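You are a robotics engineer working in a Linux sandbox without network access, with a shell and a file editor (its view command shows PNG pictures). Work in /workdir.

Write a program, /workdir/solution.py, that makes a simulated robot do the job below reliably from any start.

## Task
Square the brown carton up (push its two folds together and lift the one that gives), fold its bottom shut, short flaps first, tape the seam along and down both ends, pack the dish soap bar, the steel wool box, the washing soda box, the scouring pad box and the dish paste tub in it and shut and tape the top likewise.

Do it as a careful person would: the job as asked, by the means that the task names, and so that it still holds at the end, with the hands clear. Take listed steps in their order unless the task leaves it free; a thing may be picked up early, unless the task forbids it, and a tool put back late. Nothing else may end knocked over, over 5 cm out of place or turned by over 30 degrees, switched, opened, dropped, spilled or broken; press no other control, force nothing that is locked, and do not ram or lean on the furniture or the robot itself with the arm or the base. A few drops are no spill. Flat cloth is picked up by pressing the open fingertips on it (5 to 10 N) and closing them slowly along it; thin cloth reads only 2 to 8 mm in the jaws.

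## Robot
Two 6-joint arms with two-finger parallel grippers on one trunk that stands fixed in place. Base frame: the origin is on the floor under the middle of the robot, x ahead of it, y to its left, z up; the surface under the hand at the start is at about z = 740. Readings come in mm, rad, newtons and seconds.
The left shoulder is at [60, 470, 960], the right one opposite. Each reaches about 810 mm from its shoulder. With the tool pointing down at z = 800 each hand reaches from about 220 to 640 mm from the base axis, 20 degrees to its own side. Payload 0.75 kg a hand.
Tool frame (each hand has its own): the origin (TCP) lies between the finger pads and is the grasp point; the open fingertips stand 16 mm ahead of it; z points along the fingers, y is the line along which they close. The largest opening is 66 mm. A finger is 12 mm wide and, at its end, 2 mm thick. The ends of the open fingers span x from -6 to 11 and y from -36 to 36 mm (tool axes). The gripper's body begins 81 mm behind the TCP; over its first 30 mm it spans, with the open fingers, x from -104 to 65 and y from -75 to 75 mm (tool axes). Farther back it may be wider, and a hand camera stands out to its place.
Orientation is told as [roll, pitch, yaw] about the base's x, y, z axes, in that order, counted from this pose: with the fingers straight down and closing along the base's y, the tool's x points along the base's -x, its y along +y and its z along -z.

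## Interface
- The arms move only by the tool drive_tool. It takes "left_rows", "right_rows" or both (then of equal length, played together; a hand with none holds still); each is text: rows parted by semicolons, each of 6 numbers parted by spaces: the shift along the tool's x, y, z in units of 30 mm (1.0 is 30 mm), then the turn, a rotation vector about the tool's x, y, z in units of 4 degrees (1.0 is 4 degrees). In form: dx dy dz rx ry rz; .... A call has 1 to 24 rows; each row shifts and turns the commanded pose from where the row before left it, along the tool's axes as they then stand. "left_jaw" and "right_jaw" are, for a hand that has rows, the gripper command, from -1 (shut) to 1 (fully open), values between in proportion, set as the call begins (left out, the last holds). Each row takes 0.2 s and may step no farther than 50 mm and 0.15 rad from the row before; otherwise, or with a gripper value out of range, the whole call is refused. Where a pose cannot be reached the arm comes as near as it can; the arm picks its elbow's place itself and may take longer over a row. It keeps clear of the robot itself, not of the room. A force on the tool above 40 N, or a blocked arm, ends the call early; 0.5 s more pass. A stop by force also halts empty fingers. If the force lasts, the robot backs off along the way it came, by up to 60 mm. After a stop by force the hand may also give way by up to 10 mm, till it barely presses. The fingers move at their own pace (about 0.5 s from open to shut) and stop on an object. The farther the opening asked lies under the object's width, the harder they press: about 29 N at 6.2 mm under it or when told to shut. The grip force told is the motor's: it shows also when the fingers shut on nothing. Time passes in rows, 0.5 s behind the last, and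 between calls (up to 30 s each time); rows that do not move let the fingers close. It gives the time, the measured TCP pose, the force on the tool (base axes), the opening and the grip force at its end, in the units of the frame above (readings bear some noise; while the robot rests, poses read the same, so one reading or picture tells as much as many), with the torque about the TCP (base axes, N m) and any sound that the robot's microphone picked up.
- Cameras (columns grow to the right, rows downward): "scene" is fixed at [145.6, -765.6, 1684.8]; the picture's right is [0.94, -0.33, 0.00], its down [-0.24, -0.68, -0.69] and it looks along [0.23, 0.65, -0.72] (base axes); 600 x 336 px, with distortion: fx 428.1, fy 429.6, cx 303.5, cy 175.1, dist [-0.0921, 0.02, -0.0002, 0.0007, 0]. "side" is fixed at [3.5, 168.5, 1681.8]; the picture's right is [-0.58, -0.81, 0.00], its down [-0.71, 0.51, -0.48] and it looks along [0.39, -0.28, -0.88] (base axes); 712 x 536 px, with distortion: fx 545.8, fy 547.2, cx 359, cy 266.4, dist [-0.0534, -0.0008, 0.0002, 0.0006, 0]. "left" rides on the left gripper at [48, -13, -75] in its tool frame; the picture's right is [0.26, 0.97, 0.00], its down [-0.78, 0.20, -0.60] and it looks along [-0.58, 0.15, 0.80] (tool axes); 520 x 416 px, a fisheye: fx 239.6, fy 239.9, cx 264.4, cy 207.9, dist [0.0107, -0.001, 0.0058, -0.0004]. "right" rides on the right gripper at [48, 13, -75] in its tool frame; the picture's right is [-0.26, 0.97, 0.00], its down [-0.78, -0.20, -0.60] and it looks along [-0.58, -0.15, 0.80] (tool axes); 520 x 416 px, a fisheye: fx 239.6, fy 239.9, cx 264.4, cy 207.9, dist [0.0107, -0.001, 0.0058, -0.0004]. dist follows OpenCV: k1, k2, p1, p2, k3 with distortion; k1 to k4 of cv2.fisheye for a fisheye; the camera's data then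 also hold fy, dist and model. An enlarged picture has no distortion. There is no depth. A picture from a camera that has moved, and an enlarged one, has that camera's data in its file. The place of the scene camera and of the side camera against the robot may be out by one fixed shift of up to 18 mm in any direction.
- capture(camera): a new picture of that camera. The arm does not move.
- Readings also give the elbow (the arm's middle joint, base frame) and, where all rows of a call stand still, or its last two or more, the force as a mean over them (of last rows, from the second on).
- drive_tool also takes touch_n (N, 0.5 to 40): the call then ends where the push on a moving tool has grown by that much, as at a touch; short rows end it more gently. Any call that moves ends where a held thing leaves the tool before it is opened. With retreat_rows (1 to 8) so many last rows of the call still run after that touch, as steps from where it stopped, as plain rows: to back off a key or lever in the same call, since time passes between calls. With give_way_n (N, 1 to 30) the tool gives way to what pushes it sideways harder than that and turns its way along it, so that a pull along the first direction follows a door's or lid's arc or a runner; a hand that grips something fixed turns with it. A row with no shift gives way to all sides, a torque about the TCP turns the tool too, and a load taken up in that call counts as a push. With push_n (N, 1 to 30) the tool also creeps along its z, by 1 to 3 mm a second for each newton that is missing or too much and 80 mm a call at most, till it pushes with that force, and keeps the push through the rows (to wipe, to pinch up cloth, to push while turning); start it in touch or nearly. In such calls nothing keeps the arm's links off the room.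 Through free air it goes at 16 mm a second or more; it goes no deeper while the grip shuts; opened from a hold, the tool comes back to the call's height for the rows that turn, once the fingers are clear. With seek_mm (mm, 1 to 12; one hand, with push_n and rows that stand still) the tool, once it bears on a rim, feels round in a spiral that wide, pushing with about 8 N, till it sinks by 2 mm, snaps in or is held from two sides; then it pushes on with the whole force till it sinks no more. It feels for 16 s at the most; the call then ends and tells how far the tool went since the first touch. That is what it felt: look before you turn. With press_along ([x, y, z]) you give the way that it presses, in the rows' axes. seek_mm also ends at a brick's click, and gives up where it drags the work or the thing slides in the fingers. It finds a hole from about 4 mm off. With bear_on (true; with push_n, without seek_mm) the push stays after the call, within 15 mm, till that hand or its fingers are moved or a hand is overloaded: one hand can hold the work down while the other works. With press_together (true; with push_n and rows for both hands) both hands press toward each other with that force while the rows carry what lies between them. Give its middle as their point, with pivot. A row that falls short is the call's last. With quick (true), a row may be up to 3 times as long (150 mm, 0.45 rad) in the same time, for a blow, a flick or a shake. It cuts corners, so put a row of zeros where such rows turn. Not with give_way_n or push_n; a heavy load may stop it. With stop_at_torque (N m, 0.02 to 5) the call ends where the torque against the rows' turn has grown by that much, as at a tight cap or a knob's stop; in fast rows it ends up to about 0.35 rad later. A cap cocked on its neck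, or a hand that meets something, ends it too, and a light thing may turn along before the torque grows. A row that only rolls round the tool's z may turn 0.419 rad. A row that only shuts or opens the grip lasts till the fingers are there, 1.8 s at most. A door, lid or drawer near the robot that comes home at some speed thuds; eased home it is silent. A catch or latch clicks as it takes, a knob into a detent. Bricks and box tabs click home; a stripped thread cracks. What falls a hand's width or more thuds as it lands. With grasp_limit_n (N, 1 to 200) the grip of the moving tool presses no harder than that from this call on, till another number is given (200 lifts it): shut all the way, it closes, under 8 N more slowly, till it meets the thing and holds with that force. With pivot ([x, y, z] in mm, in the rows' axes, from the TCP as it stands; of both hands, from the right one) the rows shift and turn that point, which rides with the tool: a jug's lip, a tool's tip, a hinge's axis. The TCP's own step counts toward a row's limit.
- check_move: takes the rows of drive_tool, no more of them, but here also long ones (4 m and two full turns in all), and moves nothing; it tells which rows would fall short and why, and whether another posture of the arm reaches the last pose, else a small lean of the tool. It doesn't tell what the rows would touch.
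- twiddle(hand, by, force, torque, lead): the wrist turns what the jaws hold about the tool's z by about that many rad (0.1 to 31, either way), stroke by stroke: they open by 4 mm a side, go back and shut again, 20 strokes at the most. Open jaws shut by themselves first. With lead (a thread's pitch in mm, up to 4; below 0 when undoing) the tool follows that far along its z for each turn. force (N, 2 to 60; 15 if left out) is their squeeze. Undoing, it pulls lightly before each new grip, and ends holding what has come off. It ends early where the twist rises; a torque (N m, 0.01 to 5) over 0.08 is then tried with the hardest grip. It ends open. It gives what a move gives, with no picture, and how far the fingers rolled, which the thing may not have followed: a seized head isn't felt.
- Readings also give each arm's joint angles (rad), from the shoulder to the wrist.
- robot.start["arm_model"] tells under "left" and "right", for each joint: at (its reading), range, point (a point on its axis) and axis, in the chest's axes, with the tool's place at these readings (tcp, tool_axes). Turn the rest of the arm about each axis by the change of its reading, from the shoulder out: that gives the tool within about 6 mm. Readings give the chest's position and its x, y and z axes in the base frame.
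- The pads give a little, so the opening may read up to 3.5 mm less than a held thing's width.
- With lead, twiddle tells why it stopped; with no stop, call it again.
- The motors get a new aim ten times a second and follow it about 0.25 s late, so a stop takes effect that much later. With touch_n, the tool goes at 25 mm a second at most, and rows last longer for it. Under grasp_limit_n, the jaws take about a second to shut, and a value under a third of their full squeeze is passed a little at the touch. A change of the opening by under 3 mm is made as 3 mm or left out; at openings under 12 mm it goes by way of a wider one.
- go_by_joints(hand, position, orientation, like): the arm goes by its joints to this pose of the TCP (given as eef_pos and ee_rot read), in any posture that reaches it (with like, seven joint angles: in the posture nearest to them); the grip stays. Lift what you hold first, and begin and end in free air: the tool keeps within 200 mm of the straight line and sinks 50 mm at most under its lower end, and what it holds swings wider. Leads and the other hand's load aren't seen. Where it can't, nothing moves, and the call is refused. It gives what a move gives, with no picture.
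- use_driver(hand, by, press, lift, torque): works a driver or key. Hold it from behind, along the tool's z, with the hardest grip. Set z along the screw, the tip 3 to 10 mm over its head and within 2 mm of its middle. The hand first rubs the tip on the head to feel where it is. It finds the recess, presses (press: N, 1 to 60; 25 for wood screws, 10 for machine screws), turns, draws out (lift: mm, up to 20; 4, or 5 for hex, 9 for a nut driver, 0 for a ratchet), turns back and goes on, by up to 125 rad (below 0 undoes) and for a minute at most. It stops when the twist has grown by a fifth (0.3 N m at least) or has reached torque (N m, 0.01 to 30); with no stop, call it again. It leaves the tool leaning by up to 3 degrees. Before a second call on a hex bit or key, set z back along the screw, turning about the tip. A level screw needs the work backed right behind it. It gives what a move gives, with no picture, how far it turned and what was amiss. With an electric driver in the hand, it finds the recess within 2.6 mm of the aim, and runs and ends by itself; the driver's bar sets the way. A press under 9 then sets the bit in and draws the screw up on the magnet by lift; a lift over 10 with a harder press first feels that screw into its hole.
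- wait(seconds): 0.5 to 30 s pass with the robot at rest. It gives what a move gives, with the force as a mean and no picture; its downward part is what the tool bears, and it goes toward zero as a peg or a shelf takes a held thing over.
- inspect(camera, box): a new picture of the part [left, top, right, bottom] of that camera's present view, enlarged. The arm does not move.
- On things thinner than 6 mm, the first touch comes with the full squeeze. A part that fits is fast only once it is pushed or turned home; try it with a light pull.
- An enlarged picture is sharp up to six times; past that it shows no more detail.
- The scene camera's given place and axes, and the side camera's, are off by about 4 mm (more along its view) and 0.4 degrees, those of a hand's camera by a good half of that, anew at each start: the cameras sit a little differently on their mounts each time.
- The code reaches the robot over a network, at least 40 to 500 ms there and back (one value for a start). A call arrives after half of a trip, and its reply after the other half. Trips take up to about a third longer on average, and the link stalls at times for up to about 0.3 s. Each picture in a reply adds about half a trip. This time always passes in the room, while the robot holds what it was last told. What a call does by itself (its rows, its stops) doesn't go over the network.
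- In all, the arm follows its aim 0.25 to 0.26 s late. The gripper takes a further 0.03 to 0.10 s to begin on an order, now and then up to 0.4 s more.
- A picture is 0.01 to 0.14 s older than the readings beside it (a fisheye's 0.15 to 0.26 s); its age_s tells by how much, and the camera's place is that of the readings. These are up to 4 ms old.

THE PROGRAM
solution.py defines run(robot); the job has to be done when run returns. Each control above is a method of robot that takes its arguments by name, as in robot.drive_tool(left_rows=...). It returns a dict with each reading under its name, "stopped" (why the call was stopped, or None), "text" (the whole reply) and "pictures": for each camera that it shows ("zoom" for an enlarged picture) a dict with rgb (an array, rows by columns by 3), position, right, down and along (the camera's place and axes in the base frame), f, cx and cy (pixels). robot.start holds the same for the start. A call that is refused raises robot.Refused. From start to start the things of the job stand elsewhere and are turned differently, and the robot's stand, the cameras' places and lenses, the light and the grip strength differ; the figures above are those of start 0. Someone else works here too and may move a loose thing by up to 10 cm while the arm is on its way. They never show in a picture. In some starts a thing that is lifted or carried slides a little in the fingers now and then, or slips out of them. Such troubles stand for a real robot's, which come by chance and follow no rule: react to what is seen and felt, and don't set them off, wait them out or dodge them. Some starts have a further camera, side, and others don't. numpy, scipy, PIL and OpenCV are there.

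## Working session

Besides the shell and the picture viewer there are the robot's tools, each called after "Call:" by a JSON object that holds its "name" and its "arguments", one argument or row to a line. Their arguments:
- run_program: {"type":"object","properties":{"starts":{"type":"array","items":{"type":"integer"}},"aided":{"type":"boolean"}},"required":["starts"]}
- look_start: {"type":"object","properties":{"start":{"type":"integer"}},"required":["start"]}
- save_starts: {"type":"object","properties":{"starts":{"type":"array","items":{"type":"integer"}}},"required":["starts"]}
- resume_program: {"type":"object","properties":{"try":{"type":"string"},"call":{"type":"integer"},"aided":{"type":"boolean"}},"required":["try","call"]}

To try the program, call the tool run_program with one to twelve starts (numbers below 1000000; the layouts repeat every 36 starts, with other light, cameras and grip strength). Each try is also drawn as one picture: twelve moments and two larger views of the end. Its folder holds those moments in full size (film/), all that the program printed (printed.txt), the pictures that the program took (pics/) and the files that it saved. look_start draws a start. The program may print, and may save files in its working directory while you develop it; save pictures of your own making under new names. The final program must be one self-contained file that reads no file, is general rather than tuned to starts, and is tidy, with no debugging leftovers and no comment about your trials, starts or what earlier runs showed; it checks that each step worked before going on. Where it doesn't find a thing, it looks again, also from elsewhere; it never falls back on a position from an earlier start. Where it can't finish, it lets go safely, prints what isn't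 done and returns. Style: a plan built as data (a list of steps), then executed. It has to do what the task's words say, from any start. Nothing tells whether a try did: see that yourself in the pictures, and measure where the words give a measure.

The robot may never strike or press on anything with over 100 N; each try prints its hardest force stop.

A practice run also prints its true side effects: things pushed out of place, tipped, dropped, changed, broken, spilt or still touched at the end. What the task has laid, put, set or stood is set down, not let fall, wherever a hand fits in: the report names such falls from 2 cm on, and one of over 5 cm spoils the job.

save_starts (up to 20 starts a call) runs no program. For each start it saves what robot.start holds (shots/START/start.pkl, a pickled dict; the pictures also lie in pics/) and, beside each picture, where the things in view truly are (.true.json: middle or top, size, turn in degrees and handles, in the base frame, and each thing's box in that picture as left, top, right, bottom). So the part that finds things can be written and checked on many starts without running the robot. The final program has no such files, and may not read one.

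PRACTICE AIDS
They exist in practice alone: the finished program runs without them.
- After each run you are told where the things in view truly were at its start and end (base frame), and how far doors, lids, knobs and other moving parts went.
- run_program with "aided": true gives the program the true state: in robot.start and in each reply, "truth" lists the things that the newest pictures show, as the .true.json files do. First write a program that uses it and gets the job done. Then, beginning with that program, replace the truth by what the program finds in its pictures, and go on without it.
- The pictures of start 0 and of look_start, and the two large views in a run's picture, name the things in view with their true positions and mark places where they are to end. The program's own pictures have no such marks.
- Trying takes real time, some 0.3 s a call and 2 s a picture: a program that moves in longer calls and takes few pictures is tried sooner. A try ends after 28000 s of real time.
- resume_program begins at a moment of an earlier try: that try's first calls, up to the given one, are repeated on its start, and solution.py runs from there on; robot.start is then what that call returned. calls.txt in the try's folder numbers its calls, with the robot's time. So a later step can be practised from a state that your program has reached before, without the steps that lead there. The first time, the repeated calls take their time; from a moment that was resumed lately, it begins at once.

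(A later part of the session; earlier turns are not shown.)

```bash
cd /workdir && cat build.py; python3 build.py final; sed -n 1,235p solution.py
```

```text
import sys,glob,argparse
ap=argparse.ArgumentParser(); ap.add_argument('mode',nargs='?',default='dev'); ap.add_argument('-r'); ap.add_argument('-u',type=int,default=99); ap.add_argument('-f',type=int); ap.add_argument('-t',action='store_true'); ap.add_argument('-q',action='store_true'); ap.add_argument('-x'); ap.add_argument('-n',type=int,default=0); ap.add_argument('-c',default='side')
a=ap.parse_args()
s=''.join(open(f).read() for f in sorted(glob.glob('/workdir/src/*.py')))
if a.mode=='dev':
    r=None
    if a.r: t,c=a.r.split(':'); r=glob.glob(f'/workdir/runs/{t}*/state_{c}.pkl')[0]
    s+=f'\nRESUME={r!r}; UNTIL={a.u}; FIRST={a.f}; TRUTH={a.t}; NOTES={not a.q}; NOTEFROM={a.n}; EXTRA={a.x!r}; DEVCAM={a.c!r}\n'+open('/workdir/devtail.py').read()
else:
    import re
    s=re.sub(r'\n *(self|job)\.note\(.*\)(?=\n)','',s); s=re.sub(r'\n    def note\(self.*\n        pass\n','',s)
open('/workdir/solution.py','w').write(s); compile(s,'solution.py','exec'); print(len(s.split('\n')),'lines')
2032 lines
"""Square up a flat carton, tape its bottom, pack five things in it and tape its top."""
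from contextlib import suppress

import cv2
import numpy as np

# ---------------------------------------------------------------- geometry

X, Y, Z = np.eye(3)
TABLE = 740.0
HANDS = ("left", "right")
SIDES = {"left": 1, "right": -1}


class Trouble(Exception):
    """A step cannot go on."""


def require(condition, complaint):
    if not condition:
        raise Trouble(complaint)


def vec(*values):
    return np.array(values, float)


def unit(v):
    return np.asarray(v, float) / np.linalg.norm(v)


def capped(v, length):
    return v * min(1, length / (np.linalg.norm(v) + 1e-9))


def sin(degrees):
    return np.sin(np.radians(degrees))


def cos(degrees):
    return np.cos(np.radians(degrees))


def wrap(degrees, period=360):
    return (degrees + period / 2) % period - period / 2


def heading(degrees):
    return vec(cos(degrees), sin(degrees), 0)


def bearing(v):
    return np.degrees(np.arctan2(v[1], v[0]))


def at_height(p, z):
    return vec(p[0], p[1], z)


def rot_exp(v):
    return cv2.Rodrigues(np.asarray(v, float))[0]


def rot_log(R):
    v = vec(R[2, 1] - R[1, 2], R[0, 2] - R[2, 0], R[1, 0] - R[0, 1]) / 2
    s, c = np.linalg.norm(v), (np.trace(R) - 1) / 2
    if s < 1e-6:
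        return v if c > 0 else cv2.Rodrigues(R)[0].ravel()
    return v * np.arctan2(s, c) / s


def turn(axis, degrees):
    return rot_exp(unit(axis) * np.radians(degrees))


def about_y(a):
    c, s = np.cos(a), np.sin(a)
    return np.array([[c, 0, s], [0, 1, 0], [-s, 0, c]])


def about_z(a):
    c, s = np.cos(a), np.sin(a)
    return np.array([[c, -s, 0], [s, c, 0], [0, 0, 1]])


def tool_frame(fingers, closing):
    """The hand's axes, given the way its fingers point and the line along which they close."""
    z = unit(fingers)
    y = unit(closing - z * (closing @ z))
    return np.c_[np.cross(y, z), y, z]


def pointing(azimuth, dip):
    """An upright hand whose fingers point toward the azimuth, dipped below the level."""
    return tool_frame(heading(azimuth) * cos(dip) - Z * sin(dip), heading(azimuth + 90))


def on_edge(azimuth, dip, side=1):
    """The same hand rolled a quarter turn, so that the flat of a fingertip is what touches."""
    return pointing(azimuth, dip) @ about_z(side * np.pi / 2)


class Spot:
    """A place on the table with a heading; s runs along the heading and t to its left."""

    def __init__(self, centre, yaw):
        self.centre, self.yaw = at_height(centre, 0), yaw
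        self.along, self.across = heading(yaw), heading(yaw + 90)

    def at(self, s, t, z):
        return self.centre + s * self.along + t * self.across + z * Z

    def place(self, points):
        return self.centre + points @ np.array([self.along, self.across, Z])

    def local(self, point):
        return (point - self.centre) @ np.c_[self.along, self.across, Z]

    def toward(self, other, share):
        return Spot(self.centre + share * (other.centre - self.centre), self.yaw + share * wrap(other.yaw - self.yaw))

    def near(self, other, mm, degrees):
        return np.linalg.norm(self.centre - other.centre) < mm and abs(wrap(self.yaw - other.yaw)) < degrees


# ---------------------------------------------------------------- arms

TIP = vec(3, 0, 16)                                    # fingertips in the tool frame
JOINT_STIFFNESS = vec(150, 200, 350, 55, 150, 20)      # N m / rad
JOINT_LAG = vec(2.5, 8, 7, 1, 4, 2) / 1000             # rad lost to friction
SHOULDER_LIFT = vec(0, 1, 0, 0, 0, 0)                  # the joint that carries the arm's weight
NO_PUSH = np.zeros(6)
HAND_DOWN = np.diag([-1.0, 1, -1])
WRIST_BENT = vec(0, 0, 0, 0, 1, 0)                     # picks the usual one of the two wrist postures


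class Arm:
    """Kinematics of one arm, and what it was last told."""

    def __init__(self, name, start):
        model = start["arm_model"][name]
        used = [0, 1, 3, 4, 5, 6]
        points = np.array(model["point"])[used]
        self.name = name
        self.shoulder = points[1] + start["chest position"]
        self.limits = np.array(model["range"])[used]
        self.upper = np.linalg.norm(points[2] - points[1])
        self.fore = np.linalg.norm(points[4] - points[2])
        self.hand = np.linalg.norm(np.array(model["tcp"]) - points[4])
        self.crank = np.arcsin(59.6 / self.upper)      # the upper arm is cranked forward
        self.signs = vec(-1, 1, 1, -1, 1, -1) if name == "left" else np.ones(6)   # the left arm counts mirrored
        self.set_errors(np.zeros(17))
        self.trim = np.zeros(6)
        self.way = np.zeros(6)                         # the way each joint last moved
        self.push = NO_PUSH
        self.told = self.aim_q = None

    def set_errors(self, errors):
        """How the real arm departs from its drawing: in its joints, at its base and in its camera's seat."""
        self.errors, self.offset, self.base_shift, self.seat_shift = errors, errors[:6], errors[8:11], errors[14:]
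        self.base_tilt, self.seat_turn = rot_exp([*errors[6:8], 0]), rot_exp(errors[11:14])

    def true_pose(self, q):
        """Where the tool truly is at these motor angles."""
        p, R = self.forward(q + self.offset)
        return self.shoulder + self.base_shift + self.base_tilt @ (p - self.shoulder), self.base_tilt @ R

    def true_angles(self, p, R, near=WRIST_BENT):
        """The motor angles that truly bring the tool to the pose."""
        p = self.shoulder + (p - self.shoulder - self.base_shift) @ self.base_tilt
        return self.inverse(p, self.base_tilt.T @ R, near) - self.offset

    def chain(self, q):
        base = about_z(q[0])
        upper = base @ about_y(q[1] + self.crank)
        fore = base @ about_y(q[1] + q[2])
        rolled = fore @ about_z(q[3])
        R = rolled @ about_y(q[4]) @ about_z(q[5])
        elbow = self.shoulder + self.upper * upper[:, 2]
        wrist = elbow + self.fore * fore[:, 2]
        points = [self.shoulder, self.shoulder, elbow, wrist, wrist, wrist]
        axes = [Z, base[:, 1], base[:, 1], fore[:, 2], rolled[:, 1], R[:, 2]]
        return wrist + self.hand * R[:, 2], R, np.array(points), np.array(axes)

    def forward(self, q):
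        return self.chain(q)[:2]

    def stretch(self, p, R):
        return np.linalg.norm(p - self.hand * R[:, 2] - self.shoulder)

    def solutions(self, p, R):
        """Both wrist postures that give the pose, whether or not the joints allow them."""
        w = p - self.hand * R[:, 2] - self.shoulder
        span = min(np.linalg.norm(w), self.upper + self.fore - 1e-6)
        bend = np.arccos((span ** 2 - self.upper ** 2 - self.fore ** 2) / (2 * self.upper * self.fore))
        lead = np.arctan2(self.fore * np.sin(bend), self.upper + self.fore * np.cos(bend))
        q0 = np.arctan2(w[1], w[0])
        q1 = np.arctan2(np.hypot(w[0], w[1]), w[2]) - lead - self.crank
        q2 = bend + self.crank
        M = (about_z(q0) @ about_y(q1 + q2)).T @ R
        pitch = np.arccos(np.clip(M[2, 2], -1, 1))
        return [vec(q0, q1, q2, np.arctan2(s * M[1, 2], s * M[0, 2]), s * pitch,
                    np.arctan2(s * M[2, 1], -s * M[2, 0])) for s in (1, -1)]

    def inverse(self, p, R, near):
        return min(self.solutions(p, R), key=lambda q: abs(q[3] - near[3]) + 3 * abs(q[4] - near[4]))

    def room(self, q):
        """How far (rad) the posture is from the nearest joint limit."""
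        return min((q - self.limits[:, 0]).min(), (self.limits[:, 1] - q).min())

    def reaches(self, waypoint, stretch=572):
        """Whether the arm gets there within its joints' limits and without straightening its wrist."""
        q = self.true_angles(*waypoint[:2])
        return self.stretch(*waypoint[:2]) < stretch and self.room(q) > 0.015 and abs(q[4]) > 0.14

    def command(self, q, way, push):
        """The pose to ask for so that the soft joints come to rest at q while the tool exerts push."""
        p, _, points, axes = self.chain(q)
        torque = np.cross(axes, p - points) @ push[:3] / 1000 + axes @ push[3:]
        load = SHOULDER_LIFT * 1.3e-3 * np.hypot(*(points[4] - self.shoulder)[:2]) / 62
        sag = 1.385 * load - SHOULDER_LIFT * 4.9e-3
        return self.forward(q + (JOINT_LAG + load) * way - sag + self.trim + torque / JOINT_STIFFNESS)


def wrench(R, point, force):
    """Force and moment at the TCP when a point of the tool exerts the force."""
    return np.r_[force, np.cross(R @ point, force) / 1000]


def way(place, R, force=(0, 0, 0), point=TIP):
    """A waypoint that brings a point of the tool to the place, where it exerts the force."""
    return place - R @ point, R, wrench(R, point, force)
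```

```bash
cd /workdir && ls && wc -l src/*.py solution.py && python3 -m pyflakes solution.py 2>&1 | head
```

```text
__pycache__
ba.py
ba17.pkl
ba2.py
ba20.pkl
bare.pkl
build.py
camerr.py
dev.py
devtail.py
dh.py
dry.py
e1.py
e2.py
e3.py
e4.py
e5.py
e6.py
ed.py
edges.pkl
fr.py
fr2.py
gf.py
gl.pkl
gl.py
gl2.py
gp.py
gs.py
gunfit.py
hb.py
kp.py
lay.py
layouts.pkl
ld.py
lg.py
lib.py
lw.py
mont.py
off.py
pics
pk.py
ra.py
reach.py
rect.py
runs
shots
solution.py
src
src_071
src_072
src_073
st.py
start0
sv.py
t1.py
t2.py
t3.py
t4.py
t5.py
t6.py
t7.py
t8.pkl
t8.py
t9.py
tb.py
te.py
topv.py
tp.py
truth_eyes.py
tv.py
tv2.py
tv3.py
tv4.py
tv5.py
v
vw.py
x.py
x1.py
x2.py
x_sq.py
   125 src/a_geometry.py
    98 src/b_arms.py
   201 src/c_rig.py
   162 src/d_shapes.py
   165 src/e_views.py
    82 src/f_calibrate.py
   179 src/g_eyes.py
   414 src/m_job.py
   339 src/n_gun.py
   210 src/o_pack.py
    94 src/z_plan.py
  2031 solution.py
  4100 total
python3.13: No module named pyflakes
```

```bash
cd /workdir && cat build.py
```

```text
import sys,glob,argparse
ap=argparse.ArgumentParser(); ap.add_argument('mode',nargs='?',default='dev'); ap.add_argument('-r'); ap.add_argument('-u',type=int,default=99); ap.add_argument('-f',type=int); ap.add_argument('-t',action='store_true'); ap.add_argument('-q',action='store_true'); ap.add_argument('-x'); ap.add_argument('-n',type=int,default=0); ap.add_argument('-c',default='side')
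a=ap.parse_args()
s=''.join(open(f).read() for f in sorted(glob.glob('/workdir/src/*.py')))
if a.mode=='dev':
    r=None
    if a.r: t,c=a.r.split(':'); r=glob.glob(f'/workdir/runs/{t}*/state_{c}.pkl')[0]
    s+=f'\nRESUME={r!r}; UNTIL={a.u}; FIRST={a.f}; TRUTH={a.t}; NOTES={not a.q}; NOTEFROM={a.n}; EXTRA={a.x!r}; DEVCAM={a.c!r}\n'+open('/workdir/devtail.py').read()
else:
    import re
    s=re.sub(r'\n *(self|job)\.note\(.*\)(?=\n)','',s); s=re.sub(r'\n    def note\(self.*\n        pass\n','',s)
open('/workdir/solution.py','w').write(s); compile(s,'solution.py','exec'); print(len(s.split('\n')),'lines')
```

```bash
cd /workdir && cat src/c_rig.py src/d_shapes.py
```

```text
def wrench(R, point, force):
    """Force and moment at the TCP when a point of the tool exerts the force."""
    return np.r_[force, np.cross(R @ point, force) / 1000]


def way(place, R, force=(0, 0, 0), point=TIP):
    """A waypoint that brings a point of the tool to the place, where it exerts the force."""
    return place - R @ point, R, wrench(R, point, force)


def shifted(waypoint, shift):
    return waypoint[0] + shift, waypoint[1], waypoint[2]


def looking(hand, target, azimuth, dip, distance, roll=0):
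    """A waypoint at which the hand's camera sees the target past the open fingers."""
    toward = pointing(azimuth, dip)
    return way(target - distance * toward[:, 2], toward @ about_z(np.radians(roll)) @ about_y(np.radians(12)),
               point=vec(48, -13 * SIDES[hand], -75))


PARKED = {hand: looking(hand, vec(410, 30, 790), -70 * side, 46, 480) for hand, side in SIDES.items()}


class Rig:
    """Both arms, driven through waypoints in true coordinates."""

    def __init__(self, robot):
        self.robot, self.now = robot, robot.start
        self.arms = {hand: Arm(hand, robot.start) for hand in HANDS}
        self.sounds = ""
        for hand in HANDS:
            self.take_over(hand)

    def call(self, name, **arguments):
        reply = getattr(self.robot, name)(**arguments)
        if "left_eef_pos" in reply:
            self.now = reply
        self.sounds += " ".join(line for line in reply["text"].split("\n") if "heard" in line)
        return reply

    def reading(self, hand):
        roll, pitch, yaw = self.now[hand + "_ee_rot"]
        R = about_z(yaw) @ about_y(pitch) @ rot_exp(X * roll) @ HAND_DOWN
        return vec(*self.now[hand + "_eef_pos"]), R

    def angles(self, hand):
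        arm = self.arms[hand]
        return arm.inverse(*self.reading(hand), arm.signs * np.delete(self.now[hand + "_joint angles"], 2))

    def pose(self, hand):
        return self.arms[hand].true_pose(self.angles(hand))

    def tip(self, hand, point=TIP):
        p, R = self.pose(hand)
        return p + R @ point

    def force(self, hand):
        return vec(*self.now[hand + "_force"])

    def opening(self, hand):
        return self.now[hand + "_grip_width"]

    def aim(self, hand):
        arm = self.arms[hand]
        return (*arm.true_pose(arm.aim_q), arm.push)

    def aimed_tip(self, hand):
        p, R, _ = self.aim(hand)
        return p + R @ TIP

    def lag(self, hand):
        """How far the fingertips stand from where they were sent."""
        return self.tip(hand) - self.aimed_tip(hand)

    def take_over(self, hand):
        """Go on from the measured pose, which is what the robot is holding."""
        arm = self.arms[hand]
        arm.told, arm.aim_q = self.reading(hand), self.angles(hand)
        arm.way, arm.push = np.zeros(6), NO_PUSH

    def leg(self, hand, start, q, goal):
        """The way between two waypoints, as a function of the share done: straight, or by the joints in a wide turn."""
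        arm = self.arms[hand]
        spin = rot_log(start[1].T @ goal[1])
        change = arm.true_angles(*goal[:2]) - q

        def at(share):
            p, R = start[0] + (goal[0] - start[0]) * share, start[1] @ rot_exp(spin * share)
            if np.linalg.norm(spin) > 0.7 and 0 < share < 1:
                swung, R = arm.true_pose(q + change * share)
                p = at_height(swung, max(swung[2], p[2]))
            return p, R, start[2] + (goal[2] - start[2]) * share
        return at

    def move(self, left=(), right=(), step=30, spin=7, hold=0, jaws=None, **options):
        """Run the hands through their waypoints together. A stop on the way is a trouble."""
        routes = {hand: route for hand, route in zip(HANDS, (left, right)) if len(route)}
        rows = {hand: [(self.aim(hand), self.arms[hand].aim_q, self.arms[hand].way)] for hand in routes}
        for index in range(max(map(len, routes.values()))):
            count, legs = 1, {}
            for hand, route in routes.items():
                goal, (start, q, _) = route[min(index, len(route) - 1)], rows[hand][-1]
                legs[hand] = self.leg(hand, start, q, goal)
                marks = [legs[hand](share) for share in np.linspace(0, 1, 7)]
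                for a, b in zip(marks, marks[1:]):
                    needs = (np.linalg.norm(b[0] - a[0]) / step, np.degrees(np.linalg.norm(rot_log(a[1].T @ b[1]))) / spin,
                             np.linalg.norm(b[2][:3] - a[2][:3]) / 4)
                    count = max(count, int(np.ceil(6 * max(needs) - 1e-6)))
            for hand in routes:
                for k in range(1, count + 1):
                    waypoint, (_, before, trend) = legs[hand](k / count), rows[hand][-1]
                    q = self.arms[hand].true_angles(*waypoint[:2], before)
                    rows[hand].append((waypoint, q, np.clip(trend + (q - before) / 0.005, -1, 1)))
        self.play({hand: found[1:] + found[-1:] * hold for hand, found in rows.items()}, jaws or {}, options)

    def play(self, rows, jaws, options):
        total = len(next(iter(rows.values())))
        for part in np.array_split(np.arange(total), -(-total // 24)):
            arguments = dict(options)
            for hand in rows:
                arm, words = self.arms[hand], []
                for index in part:
                    (_, _, arm.push), arm.aim_q, arm.way = rows[hand][index]
                    (p, R), (goal_p, goal_R) = arm.told, arm.command(arm.aim_q, arm.way, arm.push)
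                    shift, spin = capped(R.T @ (goal_p - p), 49), capped(rot_log(R.T @ goal_R), 0.148)
                    words.append(" ".join(f"{x:.5f}" for x in np.r_[shift / 30, np.degrees(spin) / 4]))
                    arm.told = p + R @ shift, R @ rot_exp(spin)
                arguments[hand + "_rows"] = ";".join(words)
                if hand in jaws:
                    arguments[hand + "_jaw"] = float(np.clip(jaws[hand] / 33 - 1, -1, 1))
            reply = self.call("drive_tool", **arguments)
            if reply["stopped"] or "out of reach" in reply["text"]:
                self.regain(rows, reply)
                return require(not reply["stopped"], f"a move was stopped: {reply['stopped']}")

    def regain(self, hands, reply):
        """After a call that ended early, make the robot hold a pose that is known."""
        if "now the measured one" in reply["text"]:
            holding = {hand: [self.aim(hand)] for hand in HANDS if hand not in hands and self.arms[hand].push.any()}
            for hand in HANDS:
                self.take_over(hand)
            if holding:
                self.move(**holding, step=10)
            return
        for hand in hands:
            self.take_over(hand)
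            with suppress(self.robot.Refused):
                self.call("go_by_joints", hand=hand, position=list(self.now[hand + "_eef_pos"]),
                          orientation=list(self.now[hand + "_ee_rot"]), like=list(self.now[hand + "_joint angles"]))

    def go(self, hand, *route, jaw=None, **options):
        self.move(**{hand: route}, jaws=None if jaw is None else {hand: jaw}, **options)

    def park(self, *hands):
        """Open the hands and bring them to where they are out of the way and see the work."""
        away = [hand for hand in hands or HANDS if np.linalg.norm(self.aim(hand)[0] - PARKED[hand][0]) > 1]
        if away:
            self.move(**{hand: [PARKED[hand]] for hand in away}, jaws=dict.fromkeys(away, 66), step=40, spin=8, hold=2)

    def both(self, *stages, **options):
        """Run both hands through stages, each a function from a hand's side (1 left, -1 right) to its waypoint."""
        self.move(**{hand: [stage(side) for stage in stages] for hand, side in SIDES.items()}, **options)

    def shift(self, hand, by, **options):
        self.go(hand, shifted(self.aim(hand), by), **options)

    def grip(self, hand, width, **options):
        self.go(hand, self.aim(hand), jaw=width, hold=2, **options)

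    def settle(self, *hands, within=1.5):
        """Work off what friction and sag have left of the way, in free air."""
        for _ in range(3):
            rows = {}
            for hand in hands:
                arm = self.arms[hand]
                if np.linalg.norm(self.pose(hand)[0] - self.aim(hand)[0]) > within:
                    error = arm.aim_q - self.angles(hand)
                    large = abs(error) > 0.0015
                    arm.trim = np.clip(arm.trim + error * large * np.where(error * arm.way > 0, 1, 0.5), -0.04, 0.04)
                    rows[hand] = [(self.aim(hand), arm.aim_q, np.where(large, np.sign(error), arm.way))] * 2
            if not rows:
                return
            self.play(rows, {}, {})

    def reach_down(self, hand, waypoint, slack=9):
        """Go the last way down. Tells whether the hand got there without landing on something."""
        self.go(hand, waypoint, step=9)
        arrived = self.lag(hand)[2] < slack
        self.note("reached", self.lag(hand))
        if arrived:
            self.settle(hand)
        return arrived

    def note(self, *facts):
        pass

    def wait(self, seconds):
        self.call("wait", seconds=seconds)


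# ---------------------------------------------------------------- shapes
# A shape is a list of convex prisms; a prism is an array of its two end rings of corners.

BOARD, FLAP = 3.5, 70
HINGE_HEIGHTS = (50.75, 47.25)                         # long and short flaps, from the carton's middle
UPRIGHT, SHUT = (0, 0, 0, 0), (90, 90, 90, 90)         # flap angles: far, left, near, right
ON_FLAPS, ON_BOTTOM = TABLE + 172, TABLE + 102.75      # height of the upper long hinges of the standing carton
HALF_LENGTH, HALF_WIDTH, HALF_HEIGHT = 103.5, 73.5, 120.5   # outside, with the flaps out


def slab(corner, a, b, c):
    ring = corner + np.array([0 * a, a, a + b, b])
    return np.array([ring, ring + c])


def block(middle, size):
    return slab(middle - size / 2, *np.diag(size))


def drum(foot, radius, height):
    ring = foot + 1.006 * radius * np.array([heading(angle) for angle in range(0, 360, 15)])
    return np.array([ring, ring + height * Z])


def carton(fold, upper, lower):
    """Walls and flaps about the carton's middle, its axis along z; fold is the angle between the walls."""
    slant = 70 * heading(180 - fold)
    corners = [-100 * X - slant, 100 * X - slant, 100 * X + slant, -100 * X + slant]
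    panels = []
    for k, (a, b) in enumerate(zip(corners, corners[1:] + corners[:1])):
        run, half = unit(b - a), HINGE_HEIGHTS[k % 2]
        out = vec(run[1], -run[0], 0)
        panels.append(slab(a - half * Z, b - a, 2 * half * Z, BOARD * out))
        for up, angle in ((Z, upper[k]), (-Z, lower[k])):
            face = out * cos(angle) + up * sin(angle)
            panels.append(slab(a + 3 * run + half * up + BOARD / 2 * (out - face), b - a - 6 * run,
                               FLAP * (up * cos(angle) - out * sin(angle)), BOARD * face))
    return panels


def lying_carton(fold):
    return [panel[..., [0, 2, 1]] + (TABLE + BOARD + 70 * sin(fold)) * Z for panel in carton(fold, UPRIGHT, UPRIGHT)]


def standing_carton(hinge, upper, fold=90, far_foot=0, near_foot=0):
    """The carton with its upper long hinges at that height: on its open flaps, which may lean, or on a closed end."""
    lower = (far_foot, 0, near_foot, 0) if hinge == ON_FLAPS else SHUT
    return [panel + (hinge - HINGE_HEIGHTS[0]) * Z for panel in carton(fold, upper, lower)]


# The gun's own axes are those of a Spot at the middle of its roll, headed toward its roller, as it lies on its side.
ROLLER, GUN_WEIGHT_AT = vec(107.6, -61, 769), vec(-17, -11, 769)
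HANDLE_END, HANDLE_SIDE = -189, -25.5


def lying_gun():
    """The red parts of the tape gun."""
    return [drum(793.5 * Z, 37.3, 1), block(vec(-125, -26, 769), vec(127, 18.5, 35))]


def gun_bulk():
    """Roughly the room that the whole lying gun takes."""
    return [drum(TABLE * Z, 58, 58), block(vec(75, -30, 768), vec(100, 95, 56)), block(vec(-120, -26, 768), vec(146, 28, 48))]


class Good:
    """One of the things to pack: its size, the colours of its label's ground and ink, and how well a picture has to match."""

    def __init__(self, name, size, ground, ink, likeness, is_round=False):
        self.name, self.size, self.is_round = name, vec(*size), is_round
        self.ground, self.ink, self.likeness = vec(*ground), vec(*ink), likeness

    def shape(self, foot=TABLE):
        if self.is_round:
            return [drum(foot * Z, self.size[0] / 2, self.size[2])]
        return [block((foot + self.size[2] / 2) * Z, self.size)]

    def on_its_side(self):
        return Good(self.name, self.size[[0, 2, 1]], self.ground, self.ink, self.likeness)

    def label(self, s, t):
        """How far these points of its top lie outside the rim, and their colour: two lines of text and a band."""
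        half = self.size / 2
        outside = np.hypot(s, t) - half[0] if self.is_round else np.maximum(abs(s) - half[0], abs(t) - half[1])
        s, t = (abs(s) / 19, t / 14) if self.is_round else (abs(s) / half[0], t / half[1])
        inked = sum(share * (abs(t - middle) < tall) * (s < wide)
                    for share, middle, tall, wide in ((0.65, 0.44, 0.24, 0.86), (0.3, -0.16, 0.14, 0.42), (1, -0.83, 0.2, 1.03)))
        return outside, self.ground + inked[..., None] * (self.ink - self.ground)


WHITE, GREEN = (220, 228, 226), (88, 155, 102)
SOAP = Good("dish soap bar", (80, 50, 30), (225, 228, 105), GREEN, 0.5)
WOOL = Good("steel wool box", (75, 50, 40), (90, 140, 215), WHITE, 0.66)
SODA = Good("washing soda box", (70, 45, 36), (205, 85, 75), WHITE, 0.72)
PADS = Good("scouring pad box", (80, 50, 38), WHITE, GREEN, 0.55)
TUB = Good("dish paste tub", (57, 57, 38), (235, 165, 80), (125, 80, 60), 0.6, is_round=True)
GOODS = (SODA, TUB, PADS, WOOL, SOAP)                  # the easiest to tell first


def solids(shape, spot):
    return [spot.place(prism) for prism in shape]


def placed(shape, pose):
    return solids(shape, Spot(pose[:2], pose[2]))


def edge_points(shape, spacing):
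    """Points along all edges of a shape, as pairs of corner numbers and the share of the way between them."""
    pairs, first = [], 0
    for prism in shape:
        count = prism.shape[1]
        ring, following = first + np.arange(count), first + (np.arange(count) + 1) % count
        pairs += [np.c_[ring, following], np.c_[ring, following] + count, np.c_[ring, ring + count]]
        first += 2 * count
    pairs, corners = np.concatenate(pairs), corners_of(shape)
    counts = np.round(np.linalg.norm(corners[pairs[:, 0]] - corners[pairs[:, 1]], axis=1) / spacing + 0.1).astype(int)
    return np.repeat(pairs, counts, axis=0), np.concatenate([(np.arange(n) + 0.5) / max(n, 1) for n in counts])[:, None]


def corners_of(shape):
    return np.concatenate([prism.reshape(-1, 3) for prism in shape])


def between(corners, pairs, shares):
    return corners[pairs[:, 0]] * (1 - shares) + corners[pairs[:, 1]] * shares


def struck(shape, eye, points, depth=np.inf):
    """Which of the rays from the eye through the points meet the shape, before that multiple of their length."""
    hit = np.zeros(len(points), bool)
    for ring, other in shape:
        cap = np.cross(ring[1] - ring[0], ring[2] - ring[1])
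        normals = np.vstack([np.cross(np.roll(ring, -1, axis=0) - ring, other - ring), cap, cap])
        anchors = np.vstack([ring, ring[0], other[0]])
        normals *= np.sign(((anchors - (ring + other).mean(0) / 2) * normals).sum(1))[:, None]
        slopes = (points - eye) @ normals.T + 1e-9
        reach = ((anchors - eye) * normals).sum(1) / slopes
        enter = np.where(slopes < 0, reach, 0).max(1)
        hit |= enter < np.minimum(np.where(slopes > 0, reach, np.inf).min(1), depth)
    return hit


def covered(shape, points):
    """Which of the points lie over or under the shape."""
    return struck(shape, 1e6 * Z, points.reshape(-1, 3)).reshape(points.shape[:-1])


def outline(shape, eye, spacing, hidden_by=()):
    """The edge points of a shape that stand against the background, and the way out from each."""
    pairs, shares = edge_points(shape, spacing)
    corners = corners_of(shape)
    out = np.cross(corners[pairs[:, 1]] - corners[pairs[:, 0]], between(corners, pairs, shares) - eye)
    out /= np.linalg.norm(out, axis=1)[:, None]
    pairs, shares, out = np.r_[pairs, pairs], np.r_[shares, shares], np.r_[out, -out]
    for margin in (0.3, 3.5):
        free = ~struck(shape, eye, between(corners, pairs, shares) + margin * out)
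        pairs, shares, out = pairs[free], shares[free], out[free]
    free = ~struck(hidden_by, eye, between(corners, pairs, shares), 1)
    return pairs[free], shares[free], out[free]
```

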